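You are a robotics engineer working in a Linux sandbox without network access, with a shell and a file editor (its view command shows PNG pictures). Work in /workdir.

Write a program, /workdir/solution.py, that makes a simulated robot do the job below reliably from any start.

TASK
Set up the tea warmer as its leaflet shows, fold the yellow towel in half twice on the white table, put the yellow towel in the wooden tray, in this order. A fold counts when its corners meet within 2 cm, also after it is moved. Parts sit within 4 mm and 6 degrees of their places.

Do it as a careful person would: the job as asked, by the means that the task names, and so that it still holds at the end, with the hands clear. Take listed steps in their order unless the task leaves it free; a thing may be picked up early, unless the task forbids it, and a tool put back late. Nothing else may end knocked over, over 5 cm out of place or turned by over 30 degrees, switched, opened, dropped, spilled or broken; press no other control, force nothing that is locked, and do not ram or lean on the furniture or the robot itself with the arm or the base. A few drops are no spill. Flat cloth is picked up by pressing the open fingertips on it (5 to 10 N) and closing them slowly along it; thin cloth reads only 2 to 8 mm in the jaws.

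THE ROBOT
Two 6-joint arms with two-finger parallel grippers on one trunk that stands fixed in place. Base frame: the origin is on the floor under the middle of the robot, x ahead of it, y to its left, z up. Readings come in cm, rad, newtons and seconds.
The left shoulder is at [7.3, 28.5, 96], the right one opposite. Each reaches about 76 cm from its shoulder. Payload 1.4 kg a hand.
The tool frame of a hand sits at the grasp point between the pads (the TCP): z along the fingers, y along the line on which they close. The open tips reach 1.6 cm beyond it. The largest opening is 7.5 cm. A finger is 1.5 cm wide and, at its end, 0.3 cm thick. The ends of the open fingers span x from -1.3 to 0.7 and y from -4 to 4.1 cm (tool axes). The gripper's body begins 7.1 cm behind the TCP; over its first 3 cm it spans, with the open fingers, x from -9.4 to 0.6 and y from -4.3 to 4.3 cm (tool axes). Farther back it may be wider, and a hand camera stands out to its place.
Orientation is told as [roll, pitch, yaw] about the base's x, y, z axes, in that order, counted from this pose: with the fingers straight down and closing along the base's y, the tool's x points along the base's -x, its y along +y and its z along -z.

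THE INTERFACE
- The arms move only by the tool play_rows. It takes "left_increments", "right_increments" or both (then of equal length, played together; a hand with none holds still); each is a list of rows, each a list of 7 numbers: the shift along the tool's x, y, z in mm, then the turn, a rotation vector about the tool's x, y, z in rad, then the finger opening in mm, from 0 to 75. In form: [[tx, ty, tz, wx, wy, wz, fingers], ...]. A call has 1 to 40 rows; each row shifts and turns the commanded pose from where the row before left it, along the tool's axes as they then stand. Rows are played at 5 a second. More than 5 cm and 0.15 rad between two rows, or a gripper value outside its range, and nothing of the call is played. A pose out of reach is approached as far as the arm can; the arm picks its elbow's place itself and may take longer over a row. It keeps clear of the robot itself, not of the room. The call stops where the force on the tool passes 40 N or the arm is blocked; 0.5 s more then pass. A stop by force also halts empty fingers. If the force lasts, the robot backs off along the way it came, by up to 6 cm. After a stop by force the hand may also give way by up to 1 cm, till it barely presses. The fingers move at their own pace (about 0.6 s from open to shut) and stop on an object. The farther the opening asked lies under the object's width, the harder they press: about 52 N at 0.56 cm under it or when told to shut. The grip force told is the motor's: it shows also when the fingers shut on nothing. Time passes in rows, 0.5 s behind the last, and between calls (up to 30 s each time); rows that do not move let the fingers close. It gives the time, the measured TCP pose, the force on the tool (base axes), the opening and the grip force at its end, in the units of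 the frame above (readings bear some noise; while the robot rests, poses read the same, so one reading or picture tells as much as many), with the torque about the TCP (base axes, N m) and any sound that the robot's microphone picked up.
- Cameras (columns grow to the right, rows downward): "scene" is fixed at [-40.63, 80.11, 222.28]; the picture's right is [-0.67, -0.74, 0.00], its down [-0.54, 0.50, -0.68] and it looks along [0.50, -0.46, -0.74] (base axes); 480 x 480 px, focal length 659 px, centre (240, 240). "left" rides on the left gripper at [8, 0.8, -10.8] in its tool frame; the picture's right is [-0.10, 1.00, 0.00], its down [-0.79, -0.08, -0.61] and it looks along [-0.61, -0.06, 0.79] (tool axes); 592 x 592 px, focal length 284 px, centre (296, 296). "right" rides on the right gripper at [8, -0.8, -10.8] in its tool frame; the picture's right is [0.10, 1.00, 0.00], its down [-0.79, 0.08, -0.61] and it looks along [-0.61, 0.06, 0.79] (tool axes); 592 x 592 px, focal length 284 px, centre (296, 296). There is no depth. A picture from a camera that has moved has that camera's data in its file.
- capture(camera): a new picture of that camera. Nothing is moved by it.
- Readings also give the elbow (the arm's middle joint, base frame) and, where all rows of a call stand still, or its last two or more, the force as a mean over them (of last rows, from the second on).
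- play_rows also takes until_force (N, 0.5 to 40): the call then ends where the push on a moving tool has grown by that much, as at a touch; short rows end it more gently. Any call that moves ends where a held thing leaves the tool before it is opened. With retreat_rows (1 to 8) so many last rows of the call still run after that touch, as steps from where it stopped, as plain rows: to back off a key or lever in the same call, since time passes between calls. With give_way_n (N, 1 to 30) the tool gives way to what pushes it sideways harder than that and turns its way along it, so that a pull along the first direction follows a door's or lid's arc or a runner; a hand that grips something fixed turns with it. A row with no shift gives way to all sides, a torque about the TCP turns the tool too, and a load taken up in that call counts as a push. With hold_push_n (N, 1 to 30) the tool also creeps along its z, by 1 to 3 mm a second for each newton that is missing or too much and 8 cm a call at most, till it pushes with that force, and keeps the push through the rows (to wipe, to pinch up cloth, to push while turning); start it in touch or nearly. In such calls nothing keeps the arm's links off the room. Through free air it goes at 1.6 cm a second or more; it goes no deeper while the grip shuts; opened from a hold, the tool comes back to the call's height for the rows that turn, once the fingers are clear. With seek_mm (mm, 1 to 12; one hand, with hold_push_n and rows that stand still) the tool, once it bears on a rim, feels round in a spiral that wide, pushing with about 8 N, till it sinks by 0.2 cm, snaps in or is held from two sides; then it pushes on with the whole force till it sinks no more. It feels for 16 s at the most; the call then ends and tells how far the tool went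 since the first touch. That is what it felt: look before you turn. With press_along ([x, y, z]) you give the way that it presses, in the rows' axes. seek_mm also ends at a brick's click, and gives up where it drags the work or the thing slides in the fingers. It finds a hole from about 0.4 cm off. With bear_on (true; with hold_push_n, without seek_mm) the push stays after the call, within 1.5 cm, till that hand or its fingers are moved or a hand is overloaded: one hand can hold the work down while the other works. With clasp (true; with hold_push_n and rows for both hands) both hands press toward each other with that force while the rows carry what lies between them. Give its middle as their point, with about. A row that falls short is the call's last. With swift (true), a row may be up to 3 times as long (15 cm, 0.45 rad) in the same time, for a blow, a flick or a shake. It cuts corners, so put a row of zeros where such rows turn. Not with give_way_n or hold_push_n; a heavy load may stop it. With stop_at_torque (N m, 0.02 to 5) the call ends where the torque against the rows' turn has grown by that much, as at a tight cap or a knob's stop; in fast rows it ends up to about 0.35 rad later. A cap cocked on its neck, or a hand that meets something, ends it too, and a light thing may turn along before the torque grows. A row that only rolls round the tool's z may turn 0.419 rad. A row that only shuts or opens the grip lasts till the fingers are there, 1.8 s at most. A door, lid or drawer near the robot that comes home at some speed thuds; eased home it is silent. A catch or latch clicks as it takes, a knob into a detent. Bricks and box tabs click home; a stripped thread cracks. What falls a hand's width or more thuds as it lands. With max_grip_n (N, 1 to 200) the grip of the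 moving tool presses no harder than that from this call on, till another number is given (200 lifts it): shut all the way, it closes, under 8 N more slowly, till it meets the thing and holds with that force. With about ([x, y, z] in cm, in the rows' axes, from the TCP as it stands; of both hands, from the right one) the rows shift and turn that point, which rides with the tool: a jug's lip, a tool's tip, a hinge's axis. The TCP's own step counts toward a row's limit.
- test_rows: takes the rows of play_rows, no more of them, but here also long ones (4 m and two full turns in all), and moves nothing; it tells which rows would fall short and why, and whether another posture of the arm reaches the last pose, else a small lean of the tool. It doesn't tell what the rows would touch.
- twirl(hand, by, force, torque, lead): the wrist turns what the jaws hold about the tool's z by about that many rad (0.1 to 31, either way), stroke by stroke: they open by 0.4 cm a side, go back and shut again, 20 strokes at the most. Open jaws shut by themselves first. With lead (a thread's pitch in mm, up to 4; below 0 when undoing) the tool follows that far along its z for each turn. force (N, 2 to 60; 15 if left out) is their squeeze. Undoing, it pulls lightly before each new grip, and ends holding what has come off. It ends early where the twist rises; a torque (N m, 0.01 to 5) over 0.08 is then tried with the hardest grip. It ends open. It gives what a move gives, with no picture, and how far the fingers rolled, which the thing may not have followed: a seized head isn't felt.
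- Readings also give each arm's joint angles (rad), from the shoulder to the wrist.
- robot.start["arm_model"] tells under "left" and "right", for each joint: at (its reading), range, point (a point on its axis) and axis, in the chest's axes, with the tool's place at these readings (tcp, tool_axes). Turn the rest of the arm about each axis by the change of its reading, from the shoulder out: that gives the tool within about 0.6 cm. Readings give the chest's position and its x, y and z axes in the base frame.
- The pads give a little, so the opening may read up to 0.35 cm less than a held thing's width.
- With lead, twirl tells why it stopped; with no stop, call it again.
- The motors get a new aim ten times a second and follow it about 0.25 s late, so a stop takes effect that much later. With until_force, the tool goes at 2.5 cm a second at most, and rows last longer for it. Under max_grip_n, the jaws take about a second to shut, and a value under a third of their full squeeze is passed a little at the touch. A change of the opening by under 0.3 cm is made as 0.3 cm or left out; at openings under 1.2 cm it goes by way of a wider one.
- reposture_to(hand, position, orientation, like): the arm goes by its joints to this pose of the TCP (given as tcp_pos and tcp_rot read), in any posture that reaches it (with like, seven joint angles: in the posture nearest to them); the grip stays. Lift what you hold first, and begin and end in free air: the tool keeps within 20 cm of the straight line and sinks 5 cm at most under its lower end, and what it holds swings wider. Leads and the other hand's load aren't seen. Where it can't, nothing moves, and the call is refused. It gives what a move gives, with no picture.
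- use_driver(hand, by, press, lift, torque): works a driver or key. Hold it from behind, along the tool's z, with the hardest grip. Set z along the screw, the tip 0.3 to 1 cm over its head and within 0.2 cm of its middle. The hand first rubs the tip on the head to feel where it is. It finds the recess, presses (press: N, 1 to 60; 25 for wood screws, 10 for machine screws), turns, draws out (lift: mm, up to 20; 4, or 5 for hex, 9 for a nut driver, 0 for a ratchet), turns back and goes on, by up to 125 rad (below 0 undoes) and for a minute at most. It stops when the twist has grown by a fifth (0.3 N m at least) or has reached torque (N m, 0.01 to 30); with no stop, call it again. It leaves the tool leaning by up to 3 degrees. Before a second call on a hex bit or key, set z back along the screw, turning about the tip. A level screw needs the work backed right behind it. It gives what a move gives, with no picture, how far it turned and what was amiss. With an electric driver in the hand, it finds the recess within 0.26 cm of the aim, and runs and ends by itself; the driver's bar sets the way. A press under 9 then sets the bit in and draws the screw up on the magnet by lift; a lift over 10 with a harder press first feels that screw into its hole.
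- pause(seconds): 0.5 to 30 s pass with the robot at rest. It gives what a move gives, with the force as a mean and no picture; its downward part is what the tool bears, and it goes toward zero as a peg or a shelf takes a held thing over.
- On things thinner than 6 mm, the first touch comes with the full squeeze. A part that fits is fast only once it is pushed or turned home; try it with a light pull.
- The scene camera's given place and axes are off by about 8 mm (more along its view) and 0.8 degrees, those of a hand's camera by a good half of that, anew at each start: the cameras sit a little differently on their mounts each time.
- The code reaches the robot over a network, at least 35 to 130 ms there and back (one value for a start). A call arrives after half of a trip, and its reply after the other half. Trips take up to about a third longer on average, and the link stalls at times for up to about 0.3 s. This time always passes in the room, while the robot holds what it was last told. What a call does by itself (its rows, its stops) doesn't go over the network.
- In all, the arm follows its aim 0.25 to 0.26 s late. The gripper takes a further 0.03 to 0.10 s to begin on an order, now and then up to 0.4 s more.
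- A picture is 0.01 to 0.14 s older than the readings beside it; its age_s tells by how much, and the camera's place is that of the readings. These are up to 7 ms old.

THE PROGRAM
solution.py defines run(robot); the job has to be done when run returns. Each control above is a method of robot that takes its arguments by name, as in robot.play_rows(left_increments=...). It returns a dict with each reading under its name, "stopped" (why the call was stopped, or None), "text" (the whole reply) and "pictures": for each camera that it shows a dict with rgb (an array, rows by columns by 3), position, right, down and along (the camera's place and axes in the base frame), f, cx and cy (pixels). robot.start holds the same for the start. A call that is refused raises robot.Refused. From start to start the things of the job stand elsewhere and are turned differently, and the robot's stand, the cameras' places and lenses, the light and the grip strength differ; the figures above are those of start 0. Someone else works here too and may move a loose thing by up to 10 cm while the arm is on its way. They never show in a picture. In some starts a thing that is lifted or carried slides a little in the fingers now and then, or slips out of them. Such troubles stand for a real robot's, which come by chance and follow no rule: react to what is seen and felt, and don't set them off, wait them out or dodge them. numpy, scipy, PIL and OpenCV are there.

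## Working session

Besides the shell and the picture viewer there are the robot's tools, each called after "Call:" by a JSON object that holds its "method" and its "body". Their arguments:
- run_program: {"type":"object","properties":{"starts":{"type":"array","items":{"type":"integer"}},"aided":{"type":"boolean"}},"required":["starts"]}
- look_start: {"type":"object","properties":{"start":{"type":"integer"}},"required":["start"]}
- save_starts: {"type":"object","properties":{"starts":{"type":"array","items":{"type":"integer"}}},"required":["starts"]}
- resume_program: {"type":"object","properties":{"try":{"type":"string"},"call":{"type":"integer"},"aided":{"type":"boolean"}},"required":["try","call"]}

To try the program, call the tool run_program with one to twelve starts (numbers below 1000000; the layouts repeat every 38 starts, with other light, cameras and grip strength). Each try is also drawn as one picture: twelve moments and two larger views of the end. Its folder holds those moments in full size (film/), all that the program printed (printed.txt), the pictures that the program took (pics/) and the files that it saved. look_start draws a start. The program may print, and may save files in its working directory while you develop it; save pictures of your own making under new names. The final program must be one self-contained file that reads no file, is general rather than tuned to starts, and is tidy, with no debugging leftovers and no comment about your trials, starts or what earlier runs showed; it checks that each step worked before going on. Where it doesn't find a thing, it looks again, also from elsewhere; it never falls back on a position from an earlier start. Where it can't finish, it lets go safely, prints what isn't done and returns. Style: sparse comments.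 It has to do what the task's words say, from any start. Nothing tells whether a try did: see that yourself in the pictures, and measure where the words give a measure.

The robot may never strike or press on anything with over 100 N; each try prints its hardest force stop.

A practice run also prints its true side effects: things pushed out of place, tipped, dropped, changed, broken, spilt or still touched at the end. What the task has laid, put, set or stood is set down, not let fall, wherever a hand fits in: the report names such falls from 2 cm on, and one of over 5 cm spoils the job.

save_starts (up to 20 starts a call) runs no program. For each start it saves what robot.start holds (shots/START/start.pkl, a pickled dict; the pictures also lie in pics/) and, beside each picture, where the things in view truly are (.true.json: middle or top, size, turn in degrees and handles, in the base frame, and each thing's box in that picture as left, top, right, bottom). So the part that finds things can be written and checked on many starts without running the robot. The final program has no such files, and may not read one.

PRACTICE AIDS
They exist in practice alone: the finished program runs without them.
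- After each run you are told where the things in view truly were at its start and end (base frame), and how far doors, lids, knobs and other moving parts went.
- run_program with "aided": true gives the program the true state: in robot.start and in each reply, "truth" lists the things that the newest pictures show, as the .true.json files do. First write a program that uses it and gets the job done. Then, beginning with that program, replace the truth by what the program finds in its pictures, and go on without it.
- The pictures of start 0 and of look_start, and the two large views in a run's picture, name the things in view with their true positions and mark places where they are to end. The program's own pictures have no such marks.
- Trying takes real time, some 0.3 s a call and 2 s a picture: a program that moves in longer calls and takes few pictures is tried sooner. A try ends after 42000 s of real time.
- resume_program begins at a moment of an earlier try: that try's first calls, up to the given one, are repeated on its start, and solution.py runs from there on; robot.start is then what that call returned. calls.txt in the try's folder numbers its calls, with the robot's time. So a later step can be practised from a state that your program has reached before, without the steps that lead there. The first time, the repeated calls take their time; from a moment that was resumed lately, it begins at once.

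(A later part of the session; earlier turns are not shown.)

```bash
cd /workdir && wc -l src/*.py && sed -n 70,100p src/b_shapes.py && cat src/e_tea.py
```

```text
   235 src/a_core.py
   181 src/b_shapes.py
   428 src/c_vision.py
   167 src/d_motion.py
   399 src/e_tea.py
   104 src/f_cloth.py
   642 src/g_towel.py
    22 src/h_run.py
  2178 total

    def __init__(self, name, colour, outlined, plain=(), marks=(), symmetry=0, cut=None):
        self.name, self.colour, self.outlined, self.symmetry = name, colour, outlined, symmetry
        self.cut = cut or (lambda X, margin: np.zeros(len(X), bool))
        self.marks = np.vstack([np.zeros((0, 12)), *marks])
        cloud = np.vstack([points.reshape(-1, 3) for points, _ in (*outlined, *plain)])
        self.cloud = thinned(cloud[~self.cut(cloud, 0.0)], 0.1)
        self.radius, self.height = norm(self.cloud[:, :2], axis=1).max(), self.cloud[:, 2].max()
        self.tree = cKDTree(thinned(self.cloud, 0.2))
        self.pose, self.holder = None, None
        self.covered = self.fixed = False

    @property
    def place(self):
        return self.pose if self.holder is None else self.holder.pose @ self.pose

    def edges(self, eye, surfaces=None):
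        """Rows of point, normal across the line of sight, and colour channel (zero on an outline)."""
        rows = []
        for points, normals in self.outlined[:surfaces]:
            facing = np.einsum('ijk,ijk->ij', normals, eye - points)
            for a, b in ((np.s_[:-1], np.s_[1:]), (np.s_[:, :-1], np.s_[:, 1:])):
                flips = facing[a] * facing[b] < 0
                w = (facing[a][flips] / (facing[a][flips] - facing[b][flips]))[:, None]
                p, n = (v[a][flips] * (1 - w) + v[b][flips] * w for v in (points, normals))
                rows.append(np.c_[p, unit(n), 0 * p][~self.cut(p, 0.3)])
        p, tangent, outward, channel = np.split(self.marks, 4, axis=1)
        n = unit(np.cross(tangent, eye - p))
        rows.append(np.c_[p, n * np.sign((n * outward).sum(1))[:, None], channel])
        return np.vstack(rows)



# ---------------------------------------------------------------- the tea warmer

# In the leaflet's order: what a part goes on and how high over that; the gripped width, the fingertips' height on the
# part and their distance from its axis; spare opening, grip force, the hand's best lean, and how far off it may be let go.
Step = namedtuple('Step', 'base seat width tip back spare force lean miss')
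STEPS = {
    'tealight': Step('warmer', 0.6, 3.8, 0.65, 0.0, 1.4, 14, 15, 0.16),
    'grate': Step('warmer', 4.2, 4.64, 0.25, 0.0, 1.2, 35, 15, 0.22),
    'teapot': Step('warmer', 5.38, 1.2, 5.5, 6.1, 2.0, 200, 28, 0.22),
    'ginger': Step('teapot', 0.5, 2.14, 0.8, 0.0, 1.4, 10, 18, 0.8),
    'infuser': Step('teapot', 3.0, 6.4, 5.25, 0.0, 1.1, 20, 15, 0.3),
    'ball': Step('infuser', 0.15, 3.2, 1.05, 0.0, 1.3, 7, 18, 0.8),
    'lid': Step('infuser', 5.2, 2.24, 2.5, 0.0, 1.6, 25, 15, 0.22),
}
CONTENTS = ('ginger', 'ball')
# How far the soft arm shifts a part, outward and to the left, as its seat takes the load, and again as the fingers open.
CREEP = {'teapot': (0.075, -0.05, 0.0), 'infuser': (-0.025, 0.0, 0.0), 'lid': (0.035, 0.0, 0.0)}
SEARCH_POSES = [(36, -36, 99, 0, 15), (28, -42, 97, -10, 5), (30, -22, 96, 15, 8), (44, -46, 96, -20, 25),
                (27, -58, 96, -25, 5), (44, -22, 96, 20, 25), (24, -28, 95, 0, 0), (28, -6, 95, 30, 8),
                (42, -60, 94, -35, 25), (42, -6, 94, 35, 25)]
FINGERTIP = np.array([0.65, 0.0, 1.57])
FREE_YAWS = np.arange(-90.0, 91, 10)
QUARTERS = np.array([-90.0, 0, 90])


def grip_pose(origin, step, yaw, lean):
    tip = origin + UP * step.tip - heading(yaw) * (step.back + max(0.15, 0.65 * (1 - lean / 35)))
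    return aim(tip - aim(0, yaw, lean)[:3, :3] @ FINGERTIP, yaw, lean)


class TeaWarmer:
    def __init__(self, worker):
        self.worker, self.world, self.things, self.arm = worker, worker.world, worker.things, worker.right
        self.warmer = self.things['warmer']
        self.loose = [self.things[name] for name in ('teapot', 'warmer', 'grate', 'lid', 'tealight', 'ball', 'infuser', 'ginger')]
        self.placed, self.riders, self.perches = [], {}, {}

    # -- finding

    def missing(self):
        return [thing for thing in self.loose if thing.pose is None]

    def search(self, view, thing, needed):
        far = 72 if self.warmer.pose is None else min(72, self.warmer.pose[0, 3] + 13)
        places = [((18, -78), (far, 14), TABLE + 0.3 * (thing.name == 'ball'))]
        places += [(p[:2] - 6, p[:2] + 6, p[2]) for p in self.perches.get(thing, ())]
        found = any(self.world.find(view, self.arm, thing, *place, needed) for place in places)
        if found and thing is self.warmer:
            for rider, T in self.riders.items():
                self.world.put(rider, thing.pose @ T, ON_TABLE, self.arm)
            self.riders = {}
        return found

    def look(self, *watched):
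        """Takes a picture; loose parts that are no longer where they were are searched for anew."""
        view = self.worker.look(self.arm, *watched)
        for thing in self.loose:
            former = thing.pose
            doubtful = (thing in view.lost and thing.holder is None and former[2, 3] < TABLE + 3
                        and (thing in watched or view.sizes[thing] > 40))
            if doubtful and thing is self.warmer:
                if any(view.met.get(rider, 0) > 0.65 for rider in self.placed):
                    continue
                base = upright(former[:3, 3], wrap(yaw_of(former) + 45, 90) - 45)
                self.riders = {rider: inv(base) @ rider.pose for rider in self.placed if rider.pose is not None}
                for rider in self.riders:
                    rider.pose = None
            urgent = former is None or thing in (*watched, self.warmer)
            if (doubtful or former is None) and not self.search(view, thing, 0.42 if urgent else 0.7) and not urgent:
                thing.pose = former
            if doubtful:  # dev
                log('   LOST', thing.name, former[:2, 3], None if thing.pose is None else thing.pose[:2, 3])
        ball, dish = self.things['ball'], self.things['dish']
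        if ball.pose is not None and ball.holder is None and (dish.pose is None or norm((ball.pose - dish.pose)[:2, 3]) < 2):
            dish.pose = pose(np.r_[ball.pose[:2, 3], TABLE])
        return view

    def survey(self, least=0):
        for count, (x, y, z, yaw, lean) in enumerate(SEARCH_POSES * 2):
            if count >= least and not self.missing():
                return
            self.worker.travel(self.arm, aim((x, y, z - 4 * (count >= len(SEARCH_POSES))), yaw, lean))
            self.look()
        if self.missing():
            raise Failed('cannot find the ' + ', '.join(thing.name for thing in self.missing()))

    def study(self, thing, yaws):
        """Close views that settle how a part is turned."""
        for yaw in yaws:
            self.survey()
            self.worker.travel(self.arm, self.worker.viewpoint(self.arm, thing.pose[:3, 3] + 5 * UP, 22 if thing is self.warmer else 26, yaw))
            view = self.look(thing)
            if thing.pose is not None:
                others = [T for T in self.world.turns(view, self.arm, thing) if abs(wrap(yaw_of(T) - yaw_of(thing.pose), thing.symmetry)) > 3]
                if others:
                    self.world.best_of(view, self.arm, thing, others, keep=True)
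                log('   study', thing.name, round(yaw_of(thing.pose), 1), [round(yaw_of(T), 1) for T in others])

    # -- planning

    def goal(self, thing):
        """The part's seat, as near to the warmer's axis as its play there allows."""
        step = STEPS[thing.name]
        base = self.things[step.base].pose[:3, 3]
        miss = (self.warmer.pose[:3, 3] - base) * [1, 1, 0]
        return base + unit(miss) * min(norm(miss), 0.14) + UP * step.seat

    def creep(self, thing):
        return turn(UP * np.radians(self.arm.bearing(self.warmer.pose[:3, 3]))) @ CREEP.get(thing.name, np.zeros(3))

    def offset(self, thing):
        """From its place: x, y, z, turn and tilt."""
        turned = wrap(yaw_of(thing.place) - yaw_of(self.warmer.pose), 90) if thing.symmetry else 0.0
        return np.r_[thing.place[:3, 3] - self.goal(thing), turned, tilt_of(thing.place)]

    def merits(self, thing, at, yaws, lean, spare, skip, rise=5):
        """How good each yaw of the hand is for holding the part there; negative where it would touch or not reach."""
        arm, step = self.arm, STEPS[thing.name]
        poses = [grip_pose(at, step, yaw, lean) for yaw in yaws]
        room = np.minimum(arm.room(poses), arm.room([raised(T, rise) for T in poses]) + 0.03)
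        clear = np.min([self.world.clearance([raised(T, h) for T in poses], step.width + spare, skip) for h in (0, 2, 4)], axis=0)
        return (1 + np.minimum(clear, 1.5) + 8 * np.minimum(clear - 0.5, 0) + 4 * np.minimum(room, 0.2) - 20 * (room < 0.03)
                - abs(yaws - arm.bearing(at) / 2) / 150 - abs(lean - step.lean) / 60 + 3 * np.minimum(arm.body_room(poses) - 1, 0))

    def grips(self, thing):
        """Merit, yaw and lean of the ways to pick the part, best first."""
        step, own = STEPS[thing.name], yaw_of(thing.pose)
        yaws = {'grate': wrap(own + 45, 90) + QUARTERS, 'teapot': wrap(np.array([own + 180]))}.get(thing.name, FREE_YAWS)
        leans = range(20, 41, 5) if step.back else range(-10, 46, 5)
        return sorted(((merit, yaw, lean) for lean in leans for yaw, merit in
                       zip(yaws, self.merits(thing, thing.pose[:3, 3], yaws, lean, step.spare, [thing]))), reverse=True)

    def access(self, pot, yaw):
        """The merit of picking the worst placed of the remaining parts once the pot stands on the warmer."""
        actual, pot.pose = pot.pose, upright(self.goal(pot), yaw)
        near = [thing for thing in self.loose if thing not in (pot, self.warmer) and norm((thing.pose - pot.pose)[:2, 3]) < 18]
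        merit = min([self.grips(thing)[0][0] for thing in near] + [2.5])
        pot.pose = actual
        return merit

    def plan(self, thing):
        """Chooses the hand's yaw for picking, its yaw for placing and its lean."""
        step, base_yaw, own_yaw = STEPS[thing.name], yaw_of(self.warmer.pose), yaw_of(thing.pose)
        at, rise = self.goal(thing) + UP * 4 * (thing.name in CONTENTS), 9 if thing.name == 'infuser' else 5
        plans, known, access = [], {}, {}
        for merit, yaw, lean in self.grips(thing)[:50]:
            yaws = wrap(yaw + base_yaw - own_yaw, 90) + QUARTERS if thing.symmetry else FREE_YAWS
            if (lean, round(yaws[0])) not in known:
                known[lean, round(yaws[0])] = self.merits(thing, at, yaws, lean, 0.6, [thing, self.warmer, *self.placed], rise)
            total = np.minimum(merit, known[lean, round(yaws[0])])
            total += (total > 0) * (merit + known[lean, round(yaws[0])] - abs(yaws - yaw) / 300)
            for i in np.flatnonzero(total > 0) if step.back else ():
                if i not in access:
                    access[i] = self.access(thing, yaws[i] + 180)
                total[i] += 3 * max(access[i], 0) + 0.4 * (yaws[i] > 0)
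            plans.append((total.max(), yaw, yaws[total.argmax()], lean))
        for merit, yaw, place_yaw, lean in sorted(plans, reverse=True):
            log('   plan', thing.name, round(merit, 2), np.array([yaw, place_yaw, lean]), access or '')
            if merit > 0 and self.worker.reaches(self.arm, grip_pose(thing.pose[:3, 3], step, yaw, lean)):
                return yaw, place_yaw, lean
        raise Failed('no room to grip the ' + thing.name)

    # -- handling

    def pick(self, thing, yaw, lean):
        """Grips and lifts the part; false if it has moved away or was missed."""
        worker, arm, step = self.worker, self.arm, STEPS[thing.name]
        planned = thing.pose
        arm.opening = min(7.5, step.width + step.spare)

        def target(height):
            turned = wrap(yaw_of(thing.pose) - yaw_of(planned)) if thing.symmetry else 0
            return raised(grip_pose(thing.pose[:3, 3], step, yaw + turned, lean), height)

        worker.travel(arm, arm.within_reach([target(6)])[0])
        for height in (2.5, 0.9, 0.0, None):
            self.look(thing)
            if self.missing() or norm((thing.pose - planned)[:3, 3]) > 1.0 or height is None and arm.pose[2, 3] > target(0.6)[2, 3]:
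                worker.lift(arm, 4)
                return False
            if height is not None:
                worker.move(arm, target(height), 1.0)
            if not height:
                worker.settle(arm, target(0), 0.25)
        log('   at grip', gap(arm.pose, target(0))[:3])
        worker.jaws(arm, 0, 0, 0, max_grip_n=step.force)
        log('   gripped', arm.width)
        if abs(arm.width - step.width + 0.1) > (0.7 if thing.name in CONTENTS else 0.45):
            worker.jaws(arm, min(7.5, step.width + step.spare))
            worker.lift(arm, 4)
            return False
        arm.held, arm.thing = arm.width, thing
        self.world.hold(thing, arm)
        thing.pose = shifted(thing.pose, [0, -apply(thing.pose, (step.back, 0, step.tip))[1], 0])
        self.look(thing)
        arm.load, arm.load_at = 0.35 * (thing.name == 'teapot'), apply(thing.pose, 4 * UP)
        up = arm.within_reach([raised(arm.pose, 2.0)])[0]
        for _ in range(3 if arm.load else 1):
            worker.move(arm, up, 0.6)
        return True

    def hand_for(self, thing, yaw, height):
        """The tool pose that holds the part level, that high over its place."""
        place, tool = thing.place, self.arm.pose
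        level = turn(np.cross(place[:3, 2], UP)) if thing.name not in CONTENTS else np.eye(3)
        swing = yaw - hand_yaw(tool)
        if thing.symmetry:
            swing += wrap(yaw_of(self.warmer.pose) - yaw_of(place) - swing, 90)
        R = turn(UP * np.radians(swing)) @ level @ tool[:3, :3]
        return pose(self.goal(thing) - 2 * self.creep(thing) + UP * height - R @ thing.pose[:3, 3], R)

    def watch(self, thing):
        """Looks at the held part and at what it goes on."""
        self.look(thing, self.things[STEPS[thing.name].base])
        if self.warmer.pose is None:
            raise Moved
        return self.offset(thing)

    def align(self, thing, yaw, height):
        self.worker.move(self.arm, self.hand_for(thing, yaw, height + 0.7), 1.0)
        for _ in range(5):
            offset = self.watch(thing)
            log('   hover', offset)
            fine = 0.25 if thing.name in CONTENTS else 0.1
            if norm((offset[:3] + 2 * self.creep(thing))[:2]) < fine and abs(offset[3]) < 0.8 and offset[2] < height + 0.25:
                return
            self.worker.settle(self.arm, self.hand_for(thing, yaw, height), 0.8 * fine, 0.25, 3)

    def centre_infuser(self, lid, yaw):
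        """The infuser has some play in the pot; the half inserted lid draws it toward the middle."""
        infuser, play = self.things['infuser'], 0.33
        for _ in range(3):
            miss = self.offset(infuser)[:3] * [1, 1, 0]
            if norm(miss) < 0.17:
                return
            self.worker.move(self.arm, self.hand_for(lid, yaw, 0.35), 0.3, until_force=7)
            if self.watch(lid)[2] < 0.65:
                shift = (self.goal(infuser) - self.goal(lid) + 2 * self.creep(lid) - play * unit(miss)) * [1, 1, 0]
                self.worker.move(self.arm, shifted(self.hand_for(lid, yaw, self.offset(lid)[2]), shift), 0.2)
                self.watch(lid)
                drawn = max(0.0, (infuser.pose - lid.place)[:3, 3] @ unit(miss) - play)
                infuser.pose = shifted(infuser.pose, -drawn * unit(miss))
                log('   drawn', miss[:2], round(drawn, 2), self.offset(lid)); log_truth(self.worker.robot, self.worker)
                self.worker.move(self.arm, self.hand_for(lid, yaw, self.offset(lid)[2]), 0.2)
                self.watch(lid)
                log('   back', self.offset(lid))

    def put_down(self, thing, yaw):
        worker, arm, step = self.worker, self.arm, STEPS[thing.name]
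        entry = max(0.0, self.things[step.base].height - step.seat)
        opening = min(7.5, step.width + 0.6)
        self.look(thing)
        self.survey()
        worker.travel(arm, arm.within_reach([self.hand_for(thing, yaw, entry + 2)])[0])
        self.watch(thing)
        for _ in range(4):
            hover = 0.8 if thing.name == 'tealight' else entry + 0.4
            self.align(thing, yaw, hover)
            if thing.name == 'lid':
                self.centre_infuser(thing, yaw)
            heights = np.arange(0, 7, 0.1)
            seated = self.hand_for(thing, yaw, 0)
            room = self.world.clearance([raised(seated, h) for h in heights], opening, [thing], fingers=FINGER[::3])
            drop = max(heights[room < (0.25 if thing.name in CONTENTS else 0.08)] + 0.1, default=0.0)
            for height in np.linspace(drop or -0.1, hover, int((hover - drop) / 2) + 2)[-2::-1]:
                stopped = worker.move(arm, self.hand_for(thing, yaw, height), 0.3, until_force=7)
                offset = self.watch(thing)
                if stopped:
                    break
            if (drop + 0.4 if drop else 0.2) < offset[2] < drop + 1.0:
                worker.move(arm, self.hand_for(thing, yaw, drop + 0.15 if drop else -0.15), 0.2, until_force=7)
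                offset = self.watch(thing)
            log('   down', offset, 'drop', drop, stopped)
            if offset[2] < drop + (0.75 if drop else 0.22) and norm((offset[:3] + self.creep(thing))[:2]) < step.miss:
                break
        rest = upright(np.r_[thing.place[:2, 3], self.goal(thing)[2]], yaw_of(thing.place))
        worker.jaws(arm, opening, opening)
        arm.load = 0.0
        self.world.put(thing, rest, (0.2, 0.2, 0.2, 0.03, 0.03, 0.02), arm)
        if thing.name in CONTENTS:
            worker.jaws(arm, opening, 1.5)
            thing.pose = None
        self.loose.remove(thing)
        self.placed.append(thing)
        worker.lift(arm, max(entry - drop, 0) + 4, 1.0)

    def deliver(self, thing, yaw):
        """Puts the held part in its place, or else brings it back."""
        source, trouble = self.arm.pose, Failed('cannot keep track of the warmer')
        for _ in range(3):
            try:
                return self.put_down(thing, yaw)
            except Moved:
                log('! warmer moved')
                continue
            except Failed as error:
                trouble = error
                break
        self.worker.travel(self.arm, source)
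        raise trouble

    def sits(self, thing, yaws=(None, 0, -30)):
        """Whether any of the views shows the part in its place; if none shows it at all, it counts as lost."""
        slant, tilt, seen = 5, 3, False
        if thing.name == 'lid':  # it stands out from the pot only when seen from the side
            self.things['infuser'].covered, yaws, slant, tilt = True, (30, 0, -30, 50), 38, 5.5
        across, askew = (0.28, 4) if thing is self.placed[-1] else (0.37, 5.5)
        if thing.name != 'teapot':  # seats centre the other parts
            across = 0.6
        for yaw in yaws:
            if yaw is not None:
                self.survey()
                self.worker.travel(self.arm, self.worker.viewpoint(self.arm, thing.pose[:3, 3] + UP * thing.height, 18, yaw, slant))
            if self.look(thing).met.get(thing, 0) > 0.55 and not self.missing():
                offset, seen = abs(self.offset(thing)), True
                log('   PLACED', thing.name, self.offset(thing))
                if norm(offset[:2]) < across and offset[2] < 0.35 and offset[3] < askew and offset[4] < tilt:
                    return True
            else:  # dev
                log('! unseen', thing.name)
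        self.things['infuser'].covered = False
        if not seen:
            thing.pose, self.perches[thing] = None, [self.goal(thing)]
        return False

    def fell_in(self, thing):
        """After a slip: notes what the part may have landed on, and whether it has simply dropped into the pot."""
        arm, last = self.arm, thing.place[:3, 3]
        arm.held, arm.thing, arm.load, thing.pose, thing.holder = None, None, 0.0, None, None
        seat = [] if self.warmer.pose is None else [self.goal(thing)]
        tops = [other.pose[:3, 3] + UP * other.height for other in self.world.known()]
        self.perches[thing] = [p for p in seat + tops if norm((p - last)[:2]) < 12]
        self.worker.lift(arm, 7)
        if thing.name not in CONTENTS or not any(norm((p - last)[:2]) < 1.2 for p in seat):
            return False
        self.loose.remove(thing)
        self.placed.append(thing)
        return True

    def place(self, thing):
        for _ in range(6):
            self.survey()
            if thing.name == 'teapot':
                self.study(thing, (0,))
                self.survey()
            self.things['infuser'].fixed = thing.name == 'lid'  # the lid will hide most of it
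            yaw, place_yaw, lean = self.plan(thing)
            try:
                if not self.pick(thing, yaw, lean):
                    continue
                self.deliver(thing, place_yaw)
            except Slipped:
                log('   SLIPPED', thing.name, self.offset(thing))
                if not self.fell_in(thing):
                    continue
            if thing.name == 'ball' and not self.sits(self.things['infuser']):
                raise Failed('the infuser has shifted')
            if thing.name in CONTENTS or self.sits(thing):
                return
            log('! not seated', thing.name)
            self.placed.remove(thing)
            self.loose.append(thing)
        raise Failed('the %s is not in its place' % thing.name)

    def keep_seated(self, pot):
        """What goes into the pot may nudge it; it is then set down anew, with all that it holds."""
        riders = {thing: inv(pot.pose) @ thing.pose for thing in (self.things['infuser'], self.things['lid']) if thing in self.placed}
        if self.sits(pot):
            return
        log('! pot shifted')
        for rider in riders:
            rider.pose = None
        self.placed.remove(pot)
        self.loose.append(pot)
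        self.place(pot)
        for rider, T in riders.items():
            self.world.put(rider, pot.pose @ T, (0.15, 0.15, 0.1, 0.01, 0.01, 0.02), self.arm)

    def set_up(self):
        self.survey(3)
        self.study(self.warmer, (-30, 30))
        for name, step in STEPS.items():
            log('== step', name)
            self.place(self.things[name])
            self.warmer.pinned = self.things['grate'].pinned = name != 'tealight'  # the pot will hide how they are turned
            if step.base != 'warmer':
                self.keep_seated(self.things['teapot'])
            log_truth(self.worker.robot, self.worker)
        for thing in self.placed + [self.warmer]:
            thing.fixed = True
        self.worker.park(self.arm)

    def check(self):
        self.arm.opening = 7.5
        for name in ('teapot', 'lid'):
            if not self.sits(self.things[name], (0, -30, 30)):
                raise Failed('the %s has shifted' % name)
```

```bash
cd /workdir && sed -i 's/self.covered = self.fixed = False/self.covered = self.fixed = self.pinned = False/' src/b_shapes.py && grep -n "pinned" src/*.py && cat src/c_vision.py | sed -n 150,428p
```

```text
src/b_shapes.py:80:        self.covered = self.fixed = self.pinned = False
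src/c_vision.py:156:            ways = np.diag([1, 1, 0, 0, 0, 0.1 * bool(thing.symmetry and not thing.pinned)])
src/e_tea.py:387:            self.warmer.pinned = self.things['grate'].pinned = name != 'tealight'  # the pot will hide how they are turned
        self.cov[slot], self.cov[:, slot] = 0, 0
        self.cov[slot, slot] = np.diag(np.square(spread))

    def loosen(self, thing, amount):
        """Allows for a shift on its base, or for a slide and a swing between the fingers."""
        if thing.holder is None:
            ways = np.diag([1, 1, 0, 0, 0, 0.1 * bool(thing.symmetry and not thing.pinned)])
        else:
            ways = np.diag([1, 0.2, 1, 0.04, 0.14, 0.04]) * ([1, 1, 1, 0, 0, 0] if thing.name == 'ball' else 1)
            ways[4, :3] = np.cross(ways[4, 3:], thing.pose[:3, 3])
        self.cov[self.slots[thing], self.slots[thing]] += ways.T @ ways * amount ** 2

    def arm_moved(self, arm, before):
        local = slice(self.slots[arm].stop - 6, self.slots[arm].stop)
        keep = arm.persistence(before)
        arm.errors[-6:] *= keep
        self.cov[local] *= keep
        self.cov[:, local] *= keep
        self.cov[local, local] += np.diag((1 - keep ** 2) * Arm.SPREAD[-6:] ** 2)

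    def doubt(self, arm):
        """Allows for the hand lying much farther from its reading than the model tells."""
        local = slice(self.slots[arm].stop - 6, self.slots[arm].stop)
        self.cov[local, local] += np.diag((5 * Arm.SPREAD[-6:]) ** 2)

    def put(self, thing, T, spread, arm):
        """Takes in a part where that arm sees it, so that it shares the arm's errors."""
        thing.pose, thing.holder = T, None
        self.forget(thing, spread)
        ray, link, first = T[:3, 3] - apply(arm.pose, arm.mount[:3, 3]), np.eye(len(self.cov)), self.slots[thing].start
        a = np.c_[np.eye(2), -ray[:2] / ray[2]]
        link[first:first + 2, self.slots[arm]] = np.c_[a, np.cross(T[:3, 3] - arm.pose[:3, 3], a)] @ arm.error_terms
        link[first + 5, self.slots[arm]] = arm.error_terms[5]
        self.cov = link @ self.cov @ link.T

    def hold(self, thing, arm):
        thing.pose, thing.holder = inv(arm.pose) @ thing.pose, arm
        self.forget(thing, (0.03, 0.1, 0.03, 0.005, 0.005, 0.005))

    def known(self):
        return [thing for thing in self.things.values() if thing.pose is not None]

    def trusted(self, view, *also):
        return [thing for thing in self.known() if thing in also or thing not in view.lost]

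    def clearance(self, poses, opening, skip=(), held=None, fingers=COARSE_FINGER):
        """For each pose of a hand, how far it and what it holds stay from the parts."""
        clouds = [both_fingers(fingers, opening), HAND_BODY] + ([apply(held.pose, held.tree.data[::5])] if held else [])
        slack = np.concatenate([np.full(len(cloud), s) for cloud, s in zip(clouds, (0.1, 0.6, 0.2))])
        T = np.array(poses)
        X = np.vstack(clouds) @ T[:, :3, :3].transpose(0, 2, 1) + T[:, None, :3, 3]
        room = np.where(slack > 0.5, X[..., 2] - TABLE - 1, 3.0)
        for thing in self.known():
            if thing.holder is None and thing not in skip:
                Y = apply(inv(thing.pose), X)
                near = (Y[..., 2] < thing.height + 3) & (norm(Y[..., :2], axis=2) < thing.radius + 3)
                distance = thing.tree.query(Y[near], distance_upper_bound=3.6)[0]
                room[near] = np.minimum(room[near], distance - np.broadcast_to(slack, near.shape)[near])
        return room.min(1)

    def snapshot(self):
        return self.cov.copy(), [arm.errors.copy() for arm in self.arms], [thing.pose for thing in self.things.values()]

    def restore(self, snapshot):
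        self.cov = snapshot[0].copy()
        for arm, errors in zip(self.arms, snapshot[1]):
            arm.errors = errors.copy()
        for thing, T in zip(self.things.values(), snapshot[2]):
            thing.pose = T

    def correct(self, x):
        for arm in self.arms:
            arm.errors = arm.errors + x[self.slots[arm]]
        for thing in self.known():
            thing.pose = nudged(thing.pose, x[self.slots[thing]])

    def rendering(self, view, arm, things):
        view.pose = arm.pose @ arm.mount
        labels = list(self.things.values())
        clouds = [(labels.index(thing) + 1, apply(thing.place, thing.cloud)) for thing in things]
        return render(view, clouds + [(HAND, apply(arm.pose, both_fingers(FINGER, arm.width)))])

    def visible_edges(self, view, arm, things):
        depths, labels = self.rendering(view, arm, [thing for thing in self.known() if not thing.covered])
        colours = np.array(['table'] + [thing.colour for thing in self.things.values()] + ['hand'] * HAND)
        near_hand = cv2.dilate((labels == HAND).astype(np.uint8), np.ones((3, 3)))
        found = {}
        for thing in things:
            T = thing.place
            E = thing.edges(apply(inv(T), view.pose[:3, 3]))
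            X = apply(T, E[:, :3])
            u, n, _ = image_normals(view, X, E[:, 3:6] @ T[:3, :3].T)
            depth = view.project(X)[1]
            outline = ~E[:, 6:].any(1)
            behind, within = colours[lookup(labels, u + 6 * n)], lookup(labels, u - 2 * n)
            ok = (u > 5).all(1) & (u[:, 0] < 587) & (depth > 3) & (lookup(near_hand, u, 1) == 0)
            ok &= (within == list(self.things).index(thing.name) + 1) & (lookup(depths, u) > depth - np.where(outline, 3.0, 1.0))
            ok &= ~outline | ((behind != thing.colour) & (behind != 'hand') & (lookup(depths, u + 6 * n) > depth - 0.5))
            E[outline, 6:] = OUTLINE_CHANNEL.get(thing.colour, 0)
            if thing.colour in ('black', 'grey'):
                E[outline & (behind == 'green'), 6:] = -GREEN
            if thing.colour == 'olive':
                E[outline & (behind == 'grey'), 6:] = YELLOW
            if ok.sum() >= 12:
                first = np.unique(np.c_[u[ok] // 4, outline[ok]], axis=0, return_index=True)[1]
                found[thing] = E[ok][first]
        return found

    def jacobian(self, arm, thing, X, a):
        """How the filter's terms move the part's points X along a, as seen from the hand."""
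        J = np.zeros((len(X), len(self.cov)))
        J[:, self.slots[thing]] = np.c_[a, np.cross(X - thing.place[:3, 3], a)]
        if thing.holder is arm:
            J[:, self.slots[thing]] = J[:, self.slots[thing]] @ np.kron(np.eye(2), arm.pose[:3, :3])
        else:
            J[:, self.slots[arm]] = -np.c_[a, np.cross(X - arm.pose[:3, 3], a)] @ arm.error_terms
        return J

    def rough_step(self, view, arm, things):
        """Tries out the three main ways in which the filter's errors can shift the picture."""
        rows, flows = [], []
        for thing, E in self.visible_edges(view, arm, things).items():
            E = E[::1 + len(E) // 30]
            X = apply(thing.place, E[:, :3])
            u, n, _ = image_normals(view, X, E[:, 3:6] @ thing.place[:3, :3].T)
            slopes = np.stack([view.project(X + d)[0] - u for d in 0.01 * np.eye(3)], 2) * 100
            rows.append(np.c_[u, n, E[:, 6:]])
            flows.append(self.jacobian(arm, thing, X.repeat(2, 0), slopes.reshape(-1, 3)))
        if not rows:
            return np.zeros(len(self.cov))
        (u, n, channels), root = np.split(np.vstack(rows), [2, 4], axis=1), np.linalg.cholesky(self.cov)
        shifts, sizes, ways = np.linalg.svd(np.vstack(flows) @ root, full_matrices=False)
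        counts = np.minimum(sizes[:3] / np.sqrt(len(u)) * 1.6, (18, 12, 4)).astype(int)
        tries = np.stack(np.meshgrid(*(np.arange(-k, k + 1) * 4 / (k + 0.5) for k in counts)), -1).reshape(-1, 3)
        at = u + (tries * sizes[:3] @ shifts[:, :3].T).reshape(len(tries), -1, 2)
        inner, outer = (cv2.remap(view.image, (at + s * n).astype(np.float32), None, cv2.INTER_NEAREST,
                                  borderMode=cv2.BORDER_REPLICATE) for s in (-3, 3))
        drop = ((inner - outer) * channels).sum(2)
        scores = ramp(np.where((channels > 0).all(1), abs(drop), drop), 0.03, 0.2).mean(1) - 0.012 * (tries ** 2).sum(1)
        return root @ (tries[scores.argmax()] @ ways[:3])

    def fit(self, view, arm, things, rough=False):
        """Updates the filter from one picture. Gives, for each part in view, the share of its edges that were met."""
        prior = np.linalg.inv(self.cov)
        x = self.rough_step(view, arm, things) if rough else np.zeros(len(self.cov))
        self.correct(x)
        for stage, widest in enumerate((12, 9, 7, 5, 4, 3, 2, 2) if rough else (28, 18, 11, 7, 4, 3, 2, 2)):
            view.pose = arm.pose @ arm.mount
            if stage in (0, 2, 4):
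                edges = self.visible_edges(view, arm, things)
            info, pull, met = prior.copy(), -prior @ x, {}
            for thing, E in edges.items():
                T = thing.place
                X = apply(T, E[:, :3])
                u, n, a = image_normals(view, X, E[:, 3:6] @ T[:3, :3].T)
                J = self.jacobian(arm, thing, X, a)
                reach = np.clip(3 * np.sqrt(((J @ self.cov) * J).sum(1)) + 2, 2, widest)
                e, strength = edge_offsets(view.image, u, n, E[:, 6:], reach)
                noise = np.hypot(0.35, 0.025 * norm(a, axis=1))
                w = ramp(strength, 0.025, 0.1) / (1 + (e / np.maximum(1.3 * noise, reach / 3)) ** 2) ** 2
                w *= min(1, 40 / len(E)) / noise ** 2
                info += J.T @ (J * w[:, None])
                pull += J.T @ (w * e)
                met[thing] = np.mean((strength > 0.04) & (abs(e) < 0.6 + 1.5 * noise))
            step = np.linalg.solve(info, pull)
            x += step
            self.correct(step)
        self.cov = np.linalg.inv(info)
        self.cov = (self.cov + self.cov.T) / 2
        for thing in self.known():  # what the linear model misses in a large correction
            self.loosen(thing, 0.3 * norm(x[self.slots[thing]][:2]))
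        view.pose = arm.pose @ arm.mount
        view.edges = edges
        return met

    def match(self, view, thing, E, origins, free):
        """Colour contrast across the edges E for each origin, scaled down where they are hidden."""
        steps = (-0.9, 0.5) if thing.colour in ('green', 'brown') and len(origins) > 1 else (-0.3, 0.3)
        inner, outer = (view.project(origins[:, None] + E[:, :3] + s * E[:, 3:6])[0] for s in steps)
        seen = lookup(free, inner) & lookup(free, outer)
        like = view.like(thing.colour)
        contrast = ((lookup(like, inner) - lookup(like, outer)) * seen).sum(1)
        score = contrast / np.maximum(seen.sum(1), 0.75 * len(E))
        if thing.colour == 'yellow':
            halo = view.project(origins[:, None] + around(17) * (thing.radius + 1.3) + UP)[0]
            seen = lookup(free, halo)
            score *= ramp((lookup(view.like('table'), halo) * seen).sum(1) / np.maximum(seen.sum(1), 1), 0.35, 0.65)
        return score

    def candidates(self, view, arm, thing, z, low, high):
        others = [other for other in self.known() if other is not thing and other.name != 'dish']
        free = self.rendering(view, arm, others)[1] == 0
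        grid = np.stack(np.meshgrid(*[np.arange(-3.8, 4, 0.4)] * 2, [0.0]), -1).reshape(-1, 3)
        tiles = np.stack(np.meshgrid(*(np.arange(a + 4, b + 3.9, 8) for a, b in zip(low, high)), [z]), -1).reshape(-1, 3)
        origins, scores = [tiles[:1]], [0]
        for tile in tiles[(abs(view.project(tiles)[0] - [296, 190]) < [380, 270]).all(1)]:
            E = thing.edges(view.pose[:3, 3] - tile, 1 if thing.symmetry in (90, 360) else None)
            E = E[~E[:, 6:].any(1)] if thing.outlined else E[~(E[:, 6:] > 0).all(1)]
            E = E[outermost(E, view.pose[:3, 3] - tile)] if thing.colour != 'black' else E
            origins.append(tile + grid)
            scores.append(self.match(view, thing, E[::max(1, len(E) // 45)], origins[-1], free))
        origins, scores = np.vstack(origins), np.hstack(scores) * 1.0
        scores *= ((origins[:, :2] > low) & (origins[:, :2] < high)).all(1)
        for _ in range(3):
            best = scores.argmax()
            if scores[best] < 0.45:
                return
            yield origins[best], scores[best]
            scores[norm(origins - origins[best], axis=1) < 3] = 0

    def scan_yaw(self, view, arm, thing):
        """Turns a part about its axis to where its notches, arms or handle show best."""
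        free = self.rendering(view, arm, [])[1] == 0
        origin = thing.place[:3, 3]
        if thing.name == 'warmer':
            u = view.project(origin + around(721)[:-1, None] * np.linspace(5.72, 6.0, 4)[:, None] + 5 * UP)[0]
            at = (u - 0.5).astype(np.float32)
            rim = np.log(cv2.remap(view.image, at[..., 0], at[..., 1], cv2.INTER_LINEAR).mean(1) + 0.05)
            seen = ndimage.minimum_filter1d(lookup(free, u).all(1), 21, mode='wrap')
            odd = ramp(norm(rim - ndimage.median_filter(rim, (61, 1), mode='wrap'), axis=1), 0.05, 0.25) * seen
            window = 1.5 * (abs(np.arange(-30, 31)) <= 10) - 0.5
            scores = ndimage.convolve1d(odd, window / 42, mode='wrap').reshape(4, -1).sum(0)
            yaws = np.arange(180) / 2
        else:
            yaws, scores = np.arange(0, thing.symmetry, thing.symmetry / 90), []
            for yaw in yaws:
                R = turn(UP * np.radians(yaw))
                E = thing.edges((view.pose[:3, 3] - origin) @ R)
                E = E[norm(E[:, :2], axis=1) > (2.6 if thing.name == 'grate' else 6.0)][::3]
                scores.append(self.match(view, thing, np.c_[E[:, :3] @ R.T, E[:, 3:6] @ R.T], origin[None], free)[0])
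        return yaws[np.argmax(scores)]

    def best_of(self, view, arm, thing, poses, keep=False):
        """Fits the part from each of the poses and takes the one whose edges are met best."""
        before, fits = self.snapshot(), []
        for T in ([None] if keep else []) + poses:
            self.restore(before)
            if T is not None:
                self.put(thing, T, ON_TABLE if T[2, 3] < TABLE + 0.5 else PERCHED, arm)
            share = self.fit(view, arm, self.trusted(view, thing)).get(thing, 0)
            fits.append(((share - 0.7) * len(view.edges.get(thing, ())) + 8 * (T is None), share, self.snapshot()))
        _, share, state = max(fits, key=lambda fit: fit[0])
        self.restore(state)
        return share

    def turns(self, view, arm, thing):
        """The ways in which the part may be turned."""
        yaw = self.scan_yaw(view, arm, thing) if thing.colour in ('green', 'black') else 0.0
        return [upright(thing.pose[:3, 3], yaw + more) for more in range(0, thing.symmetry, 180)]

    def find(self, view, arm, thing, low, high, z=TABLE, needed=0.42):
        """Searches a rectangle for a part standing at height z and takes the best fit into the filter."""
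        thing.pose, thing.holder = None, None
        before, best = self.snapshot(), (needed, None)
        for origin, score in list(self.candidates(view, arm, thing, z, low, high)):
            if score < best[0]:
                break
            self.restore(before)
            poses = [pose(origin)]
            if thing.symmetry:
                self.put(thing, poses[0], ON_TABLE, arm)
                if thing.colour == 'green':
                    self.fit(view, arm, self.trusted(view, thing))
                poses = self.turns(view, arm, thing)
                self.restore(before)
            share = self.best_of(view, arm, thing, poses)
            log('     cand', thing.name, origin, round(score, 2), round(share, 2))
            if share ** 2 * score > best[0]:
                best = share ** 2 * score, self.snapshot()
        self.restore(best[1] or before)
        return best[1] is not None


def outermost(E, eye):
    """Which edges lie on the hull of the whole figure."""
    rays = E[:, :3] - eye
    rays = rays[:, :2] / rays[:, 2:]
    sides = ConvexHull(rays).equations
    return (rays @ sides[:, :2].T + sides[:, 2]).max(1) > -0.15 / eye[2]
```

```bash
cd /workdir && cat src/d_motion.py src/h_run.py && cat dev/x25.py && cat dev/x20.py && cat tools/brief.sh
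```

```text
# ---------------------------------------------------------------- moving and looking

class Worker:
    def __init__(self, robot):
        self.robot = robot
        self.left, self.right = self.arms = [Arm(robot.start, side) for side in ('left', 'right')]
        self.world = World(self.arms)
        self.things = self.world.things

    def play(self, rows, **options):
        reply = self.robot.play_rows(**{arm.side + '_increments': r for arm, r in rows.items()}, **options)
        for arm in self.arms:
            before = arm.q
            arm.read(reply)
            if arm in rows:
                self.world.arm_moved(arm, before)
        stopped = reply['stopped'] or ('short' if len(rows) > 1 and 'out of reach' in reply['text'] else None)
        if any(arm.held and (arm.width < 0.7 * arm.held or 'left the tool' in (stopped or '')) for arm in self.arms):
            raise Slipped
        return stopped

    def follow(self, paths, speed=4.0, **options):
        """Moves each arm through its list of poses, all in step. Gives the reason if the move was stopped."""
        paths = {arm: arm.commands(path) for arm, path in paths.items()}
        lengths = [[max(norm(g[:3]) / speed, norm(g[3:]) / min(0.12, 0.05 * speed)) for g in map(gap, [arm.reading] + path, path)]
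                   for arm, path in paths.items()]
        counts = np.max(lengths, axis=0).astype(int) + 1
        rows = {arm: rows_between(arm.reading, path, [arm.opening] * len(path), counts) for arm, path in paths.items()}
        for first in range(0, counts.sum(), 40):
            stopped = self.play({arm: r[first:first + 40] for arm, r in rows.items()}, **options)
            if stopped:
                return stopped
        return None

    def reaches(self, arm, T):
        rows = rows_between(arm.reading, arm.commands([raised(T, 3), raised(T, -0.3)]), [arm.opening] * 2, [1, 1])
        return 'row 2' not in self.robot.test_rows(**{arm.side + '_increments': rows})['text']

    def move(self, arm, T, speed=2.0, **options):
        return self.follow({arm: [T]}, speed, **options)

    def settle(self, arm, T, across=0.15, height=0.15, tries=4):
        """Trims the tool onto T. The last stretch always leads down, so that the joints' friction acts the same way."""
        for _ in range(tries):
            miss = gap(arm.pose, T)
            if norm(miss[:2]) < across and abs(miss[2]) < height and norm(miss[3:]) < 0.015:
                return
            bob = miss[2] > -0.5 and (miss[2] > height or norm(miss[:2]) > 0.25)
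            self.follow({arm: [raised(T, 0.9), T] if bob else [T]}, 0.6)

    def lift(self, arm, height, speed=1.5):
        self.move(arm, arm.within_reach([raised(arm.pose, height)])[0], speed)

    def jaws(self, arm, *openings, **options):
        arm.opening, arm.held, arm.thing = openings[-1], None, None
        return self.play({arm: [[0, 0, 0, 0, 0, 0, float(10 * w)] for w in openings]}, **options)

    def travel(self, arm, T):
        """Goes up, across and down to T, no higher than needed to pass the parts."""
        start, opening, held = arm.pose, max(arm.opening, arm.width), arm.thing
        for height in max(start[2, 3], T[2, 3]) + np.arange(0, 24, 1.5):
            over = [raised(start, height - start[2, 3]), raised(T, height - T[2, 3])]
            across = arm.within_reach(over[:1] + between(*over))
            if self.world.clearance(across, opening, held=held).min() > (2.4 if arm.load else 1.7):
                break
        path = across[:1] * 2 + across[2:-1:2] + across[-1:] * 2 + [T]
        self.follow({arm: path}, 2.5 if held else 4.9)
        log('   travel', arm.side, T[:3, 3], round(hand_yaw(T)), 'height', round(height, 1), 'miss', gap(arm.pose, T)[:3])

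    def picture(self, arm):
        view = View(self.robot.capture(camera=arm.side)['pictures'][arm.side], arm.white)
        arm.white = view.white
        view.pose = arm.pose @ arm.mount
        return view

    def calibrate(self, arm):
        """Finds where the camera sits by the open fingers' outline, against other backgrounds if need be."""
        fits = []
        for yaw in (None, 0, -30, 30):
            if yaw is not None:
                self.park(arm, yaw)
            view = View(self.robot.capture(camera=arm.side)['pictures'][arm.side], None)
            fits.append(camera_mount(view, arm.reading, arm.width))
            log('   mount', arm.side, fits[-1][0][:3, 3], fits[-1][1])
            if fits[-1][1] > 0.85:
                break
        arm.mount, arm.white = max(fits, key=lambda fit: fit[1])[0], view.white

    def look(self, arm, *watched):
        """Fits all known parts in a new picture. Watched parts may have shifted a little."""
        world, view = self.world, self.picture(arm)
        for thing in watched:
            world.loosen(thing, 0.12 * (not thing.fixed))
        before = world.snapshot()
        met = world.fit(view, arm, world.known(), rough=True)
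        if sum(met[thing] < 0.45 and len(E) > 20 for thing, E in view.edges.items()) > 1:
            log('     doubt', {t.name: round(m, 2) for t, m in met.items()})
            world.restore(before)
            world.doubt(arm)
            before = world.snapshot()
            met = world.fit(view, arm, world.known(), rough=True)
        view.edges_before = view.edges  # dev
        view.sizes = {thing: len(E) for thing, E in view.edges.items()}
        view.lost = [thing for thing in met if met[thing] < (0.6 if thing in watched else 0.45)]
        if view.lost:
            world.restore(before)
            for thing in sorted(view.lost, key=view.sizes.get, reverse=True):
                if view.sizes[thing] < 20 or thing.fixed:
                    continue
                world.loosen(thing, 0.8)
                share, found = world.fit(view, arm, world.trusted(view, thing), True).get(thing, 0), thing.pose
                log('     wide', thing.name, round(met[thing], 2), round(share, 2))
                world.restore(before)
                if share > 0.65 and (thing.holder is None or norm((found @ inv(thing.pose))[:3, 3]) < 1.2):
                    view.lost.remove(thing)
                    thing.pose = found
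                    world.loosen(thing, 0.8)
                    before = world.snapshot()
            view.lost = [thing for thing in view.lost if met[thing] < 0.45]
            met = world.fit(view, arm, world.trusted(view), rough=True)
        view.met = met
        debug_look(self, arm, view)
        return view

    def easiest(self, arm, poses, cost):
        cost = np.array(cost) + 1000 * (arm.room(poses) < 0.05) + 500 * (arm.body_room(poses) < 0.8)
        order = np.argsort(cost)[:30]
        cost[order] += 300 * (self.world.clearance([poses[i] for i in order], 7.5) < 1.5)
        return poses[order[cost[order].argmin()]]

    def viewpoint(self, arm, target, distance=24.0, yaw=0.0, slant=5):
        """A pose from which the hand's camera sees the target clear of the fingers."""
        ahead = apply(arm.mount, distance * unit(np.array([0.0, -0.5, 1.0])))
        choices = [(y, lean) for y in range(-75, 76, 15) for lean in range(-10, 46, 5)]
        poses = [aim(target - aim(0, y, lean)[:3, :3] @ ahead, y, lean) for y, lean in choices]
        return self.easiest(arm, poses, [abs(y - yaw) / 4 + abs(lean - slant) for y, lean in choices])

    def overview(self, arm, points, yaw=0.0):
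        """A pose from which the hand's camera sees all the points clear of the shut fingers, closely and steeply."""
        poses, cost = [], []
        for y, lean, distance, row in product(range(-60, 31, 15), range(0, 41, 10), range(22, 50, 4), (-0.5, -0.4, -0.3)):
            R = aim(0, y, lean)[:3, :3]
            T = pose(points.mean(0) - R @ apply(arm.mount, distance * unit(np.array([0.0, row, 1.0]))), R)
            X = apply(inv(T @ arm.mount), points)
            u, v = X[:, :2].T / X[:, 2]
            if T[2, 3] > TABLE + 8 and (T @ arm.mount)[0, 3] > 17:
                poses.append(T)
                outside = max(abs(u).max() - 0.9, -0.92 - v.min(), (v - 0.6 * abs(u)).max() + 0.17)
                cost.append(abs(y - yaw) / 4 + abs(lean - 10) / 4 + distance / 2 + (outside > 0) * (50 + 100 * outside))
        return self.easiest(arm, poses, cost)

    def park(self, arm, yaw=0):
        self.travel(arm, aim((27, arm.sign * 40, 99), yaw * arm.sign, 10))

    def withdraw(self):
        """Sets down whatever is still held, and takes the hands away."""
        for arm in self.arms:
            if arm.opening == 0 and arm.width > 0.12:
                arm.held = None
                self.move(arm, raised(arm.pose, TABLE + 2 - arm.pose[2, 3]), 0.5, until_force=7)
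                self.jaws(arm, *[min(7.5, arm.width + 1.5)] * 2)
            if arm.pose[2, 3] < TABLE + 20:
                self.lift(arm, 6)
        for arm in self.arms:
            self.park(arm)


# ---------------------------------------------------------------- the job

def run(robot):
    worker = Worker(robot)
    tea, towel = TeaWarmer(worker), Towel(worker)
    steps = [('set up the tea warmer', tea.set_up), ('fold the towel in half', towel.first_fold),
             ('fold it in half again', towel.second_fold), ('put the towel in the tray', towel.into_tray),
             ('make sure that the tea warmer still stands', tea.check)]
    try:
        for arm in worker.arms:
            worker.calibrate(arm)
        worker.park(worker.left)
        while steps:
            steps[0][1]()
            debug_step(worker, tea, towel, len(steps))
            steps.pop(0)
    except Exception as trouble:
        log(traceback.format_exc())
        print('Stopped: %s. Not done: %s.' % (trouble, '; '.join(name for name, _ in steps)))
    worker.withdraw()
_sits = TeaWarmer.sits; _done = set()
def sits(self, thing, *a):
    ok = _sits(self, thing, *a)
    if ok and thing is self.placed[-1] and thing.name not in _done and thing.name in AGAIN:
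        _done.add(thing.name); self.things['infuser'].covered = False; log_truth(self.worker.robot, self.worker); return False
    return ok
TeaWarmer.sits = sits
AGAIN = ('tealight', 'grate', 'teapot', 'infuser', 'lid')
def run(robot):
    robot = Rec(robot); w = Worker(robot); tea = TeaWarmer(w)
    try:
        for arm in w.arms: w.calibrate(arm)
        w.park(w.left); tea.set_up(); robot.capture(camera='scene'); log_truth(robot, w)
    except Exception:
        log(traceback.format_exc()); print(traceback.format_exc()[-100:])
_run = run
def run(robot):
    _run(Rec(robot))
#!/bin/sh
cd /workdir
for d in runs/$1_*; do echo "${d#runs/}: $(grep -E '^RESULT (fold2|end )' $d/dev.txt | sed 's/.*max \([0-9.]*\).*/\1/' | tr '\n' ' ') $(grep -E '^RESULT ! |^!|SLIPPED|LOST|Failed:|Error' $d/dev.txt | sed 's/^RESULT //; s/\[.*//; s/  */ /g' | uniq -c | sed 's/  */ /g' | head -8 | tr '\n' ';')"; done
```

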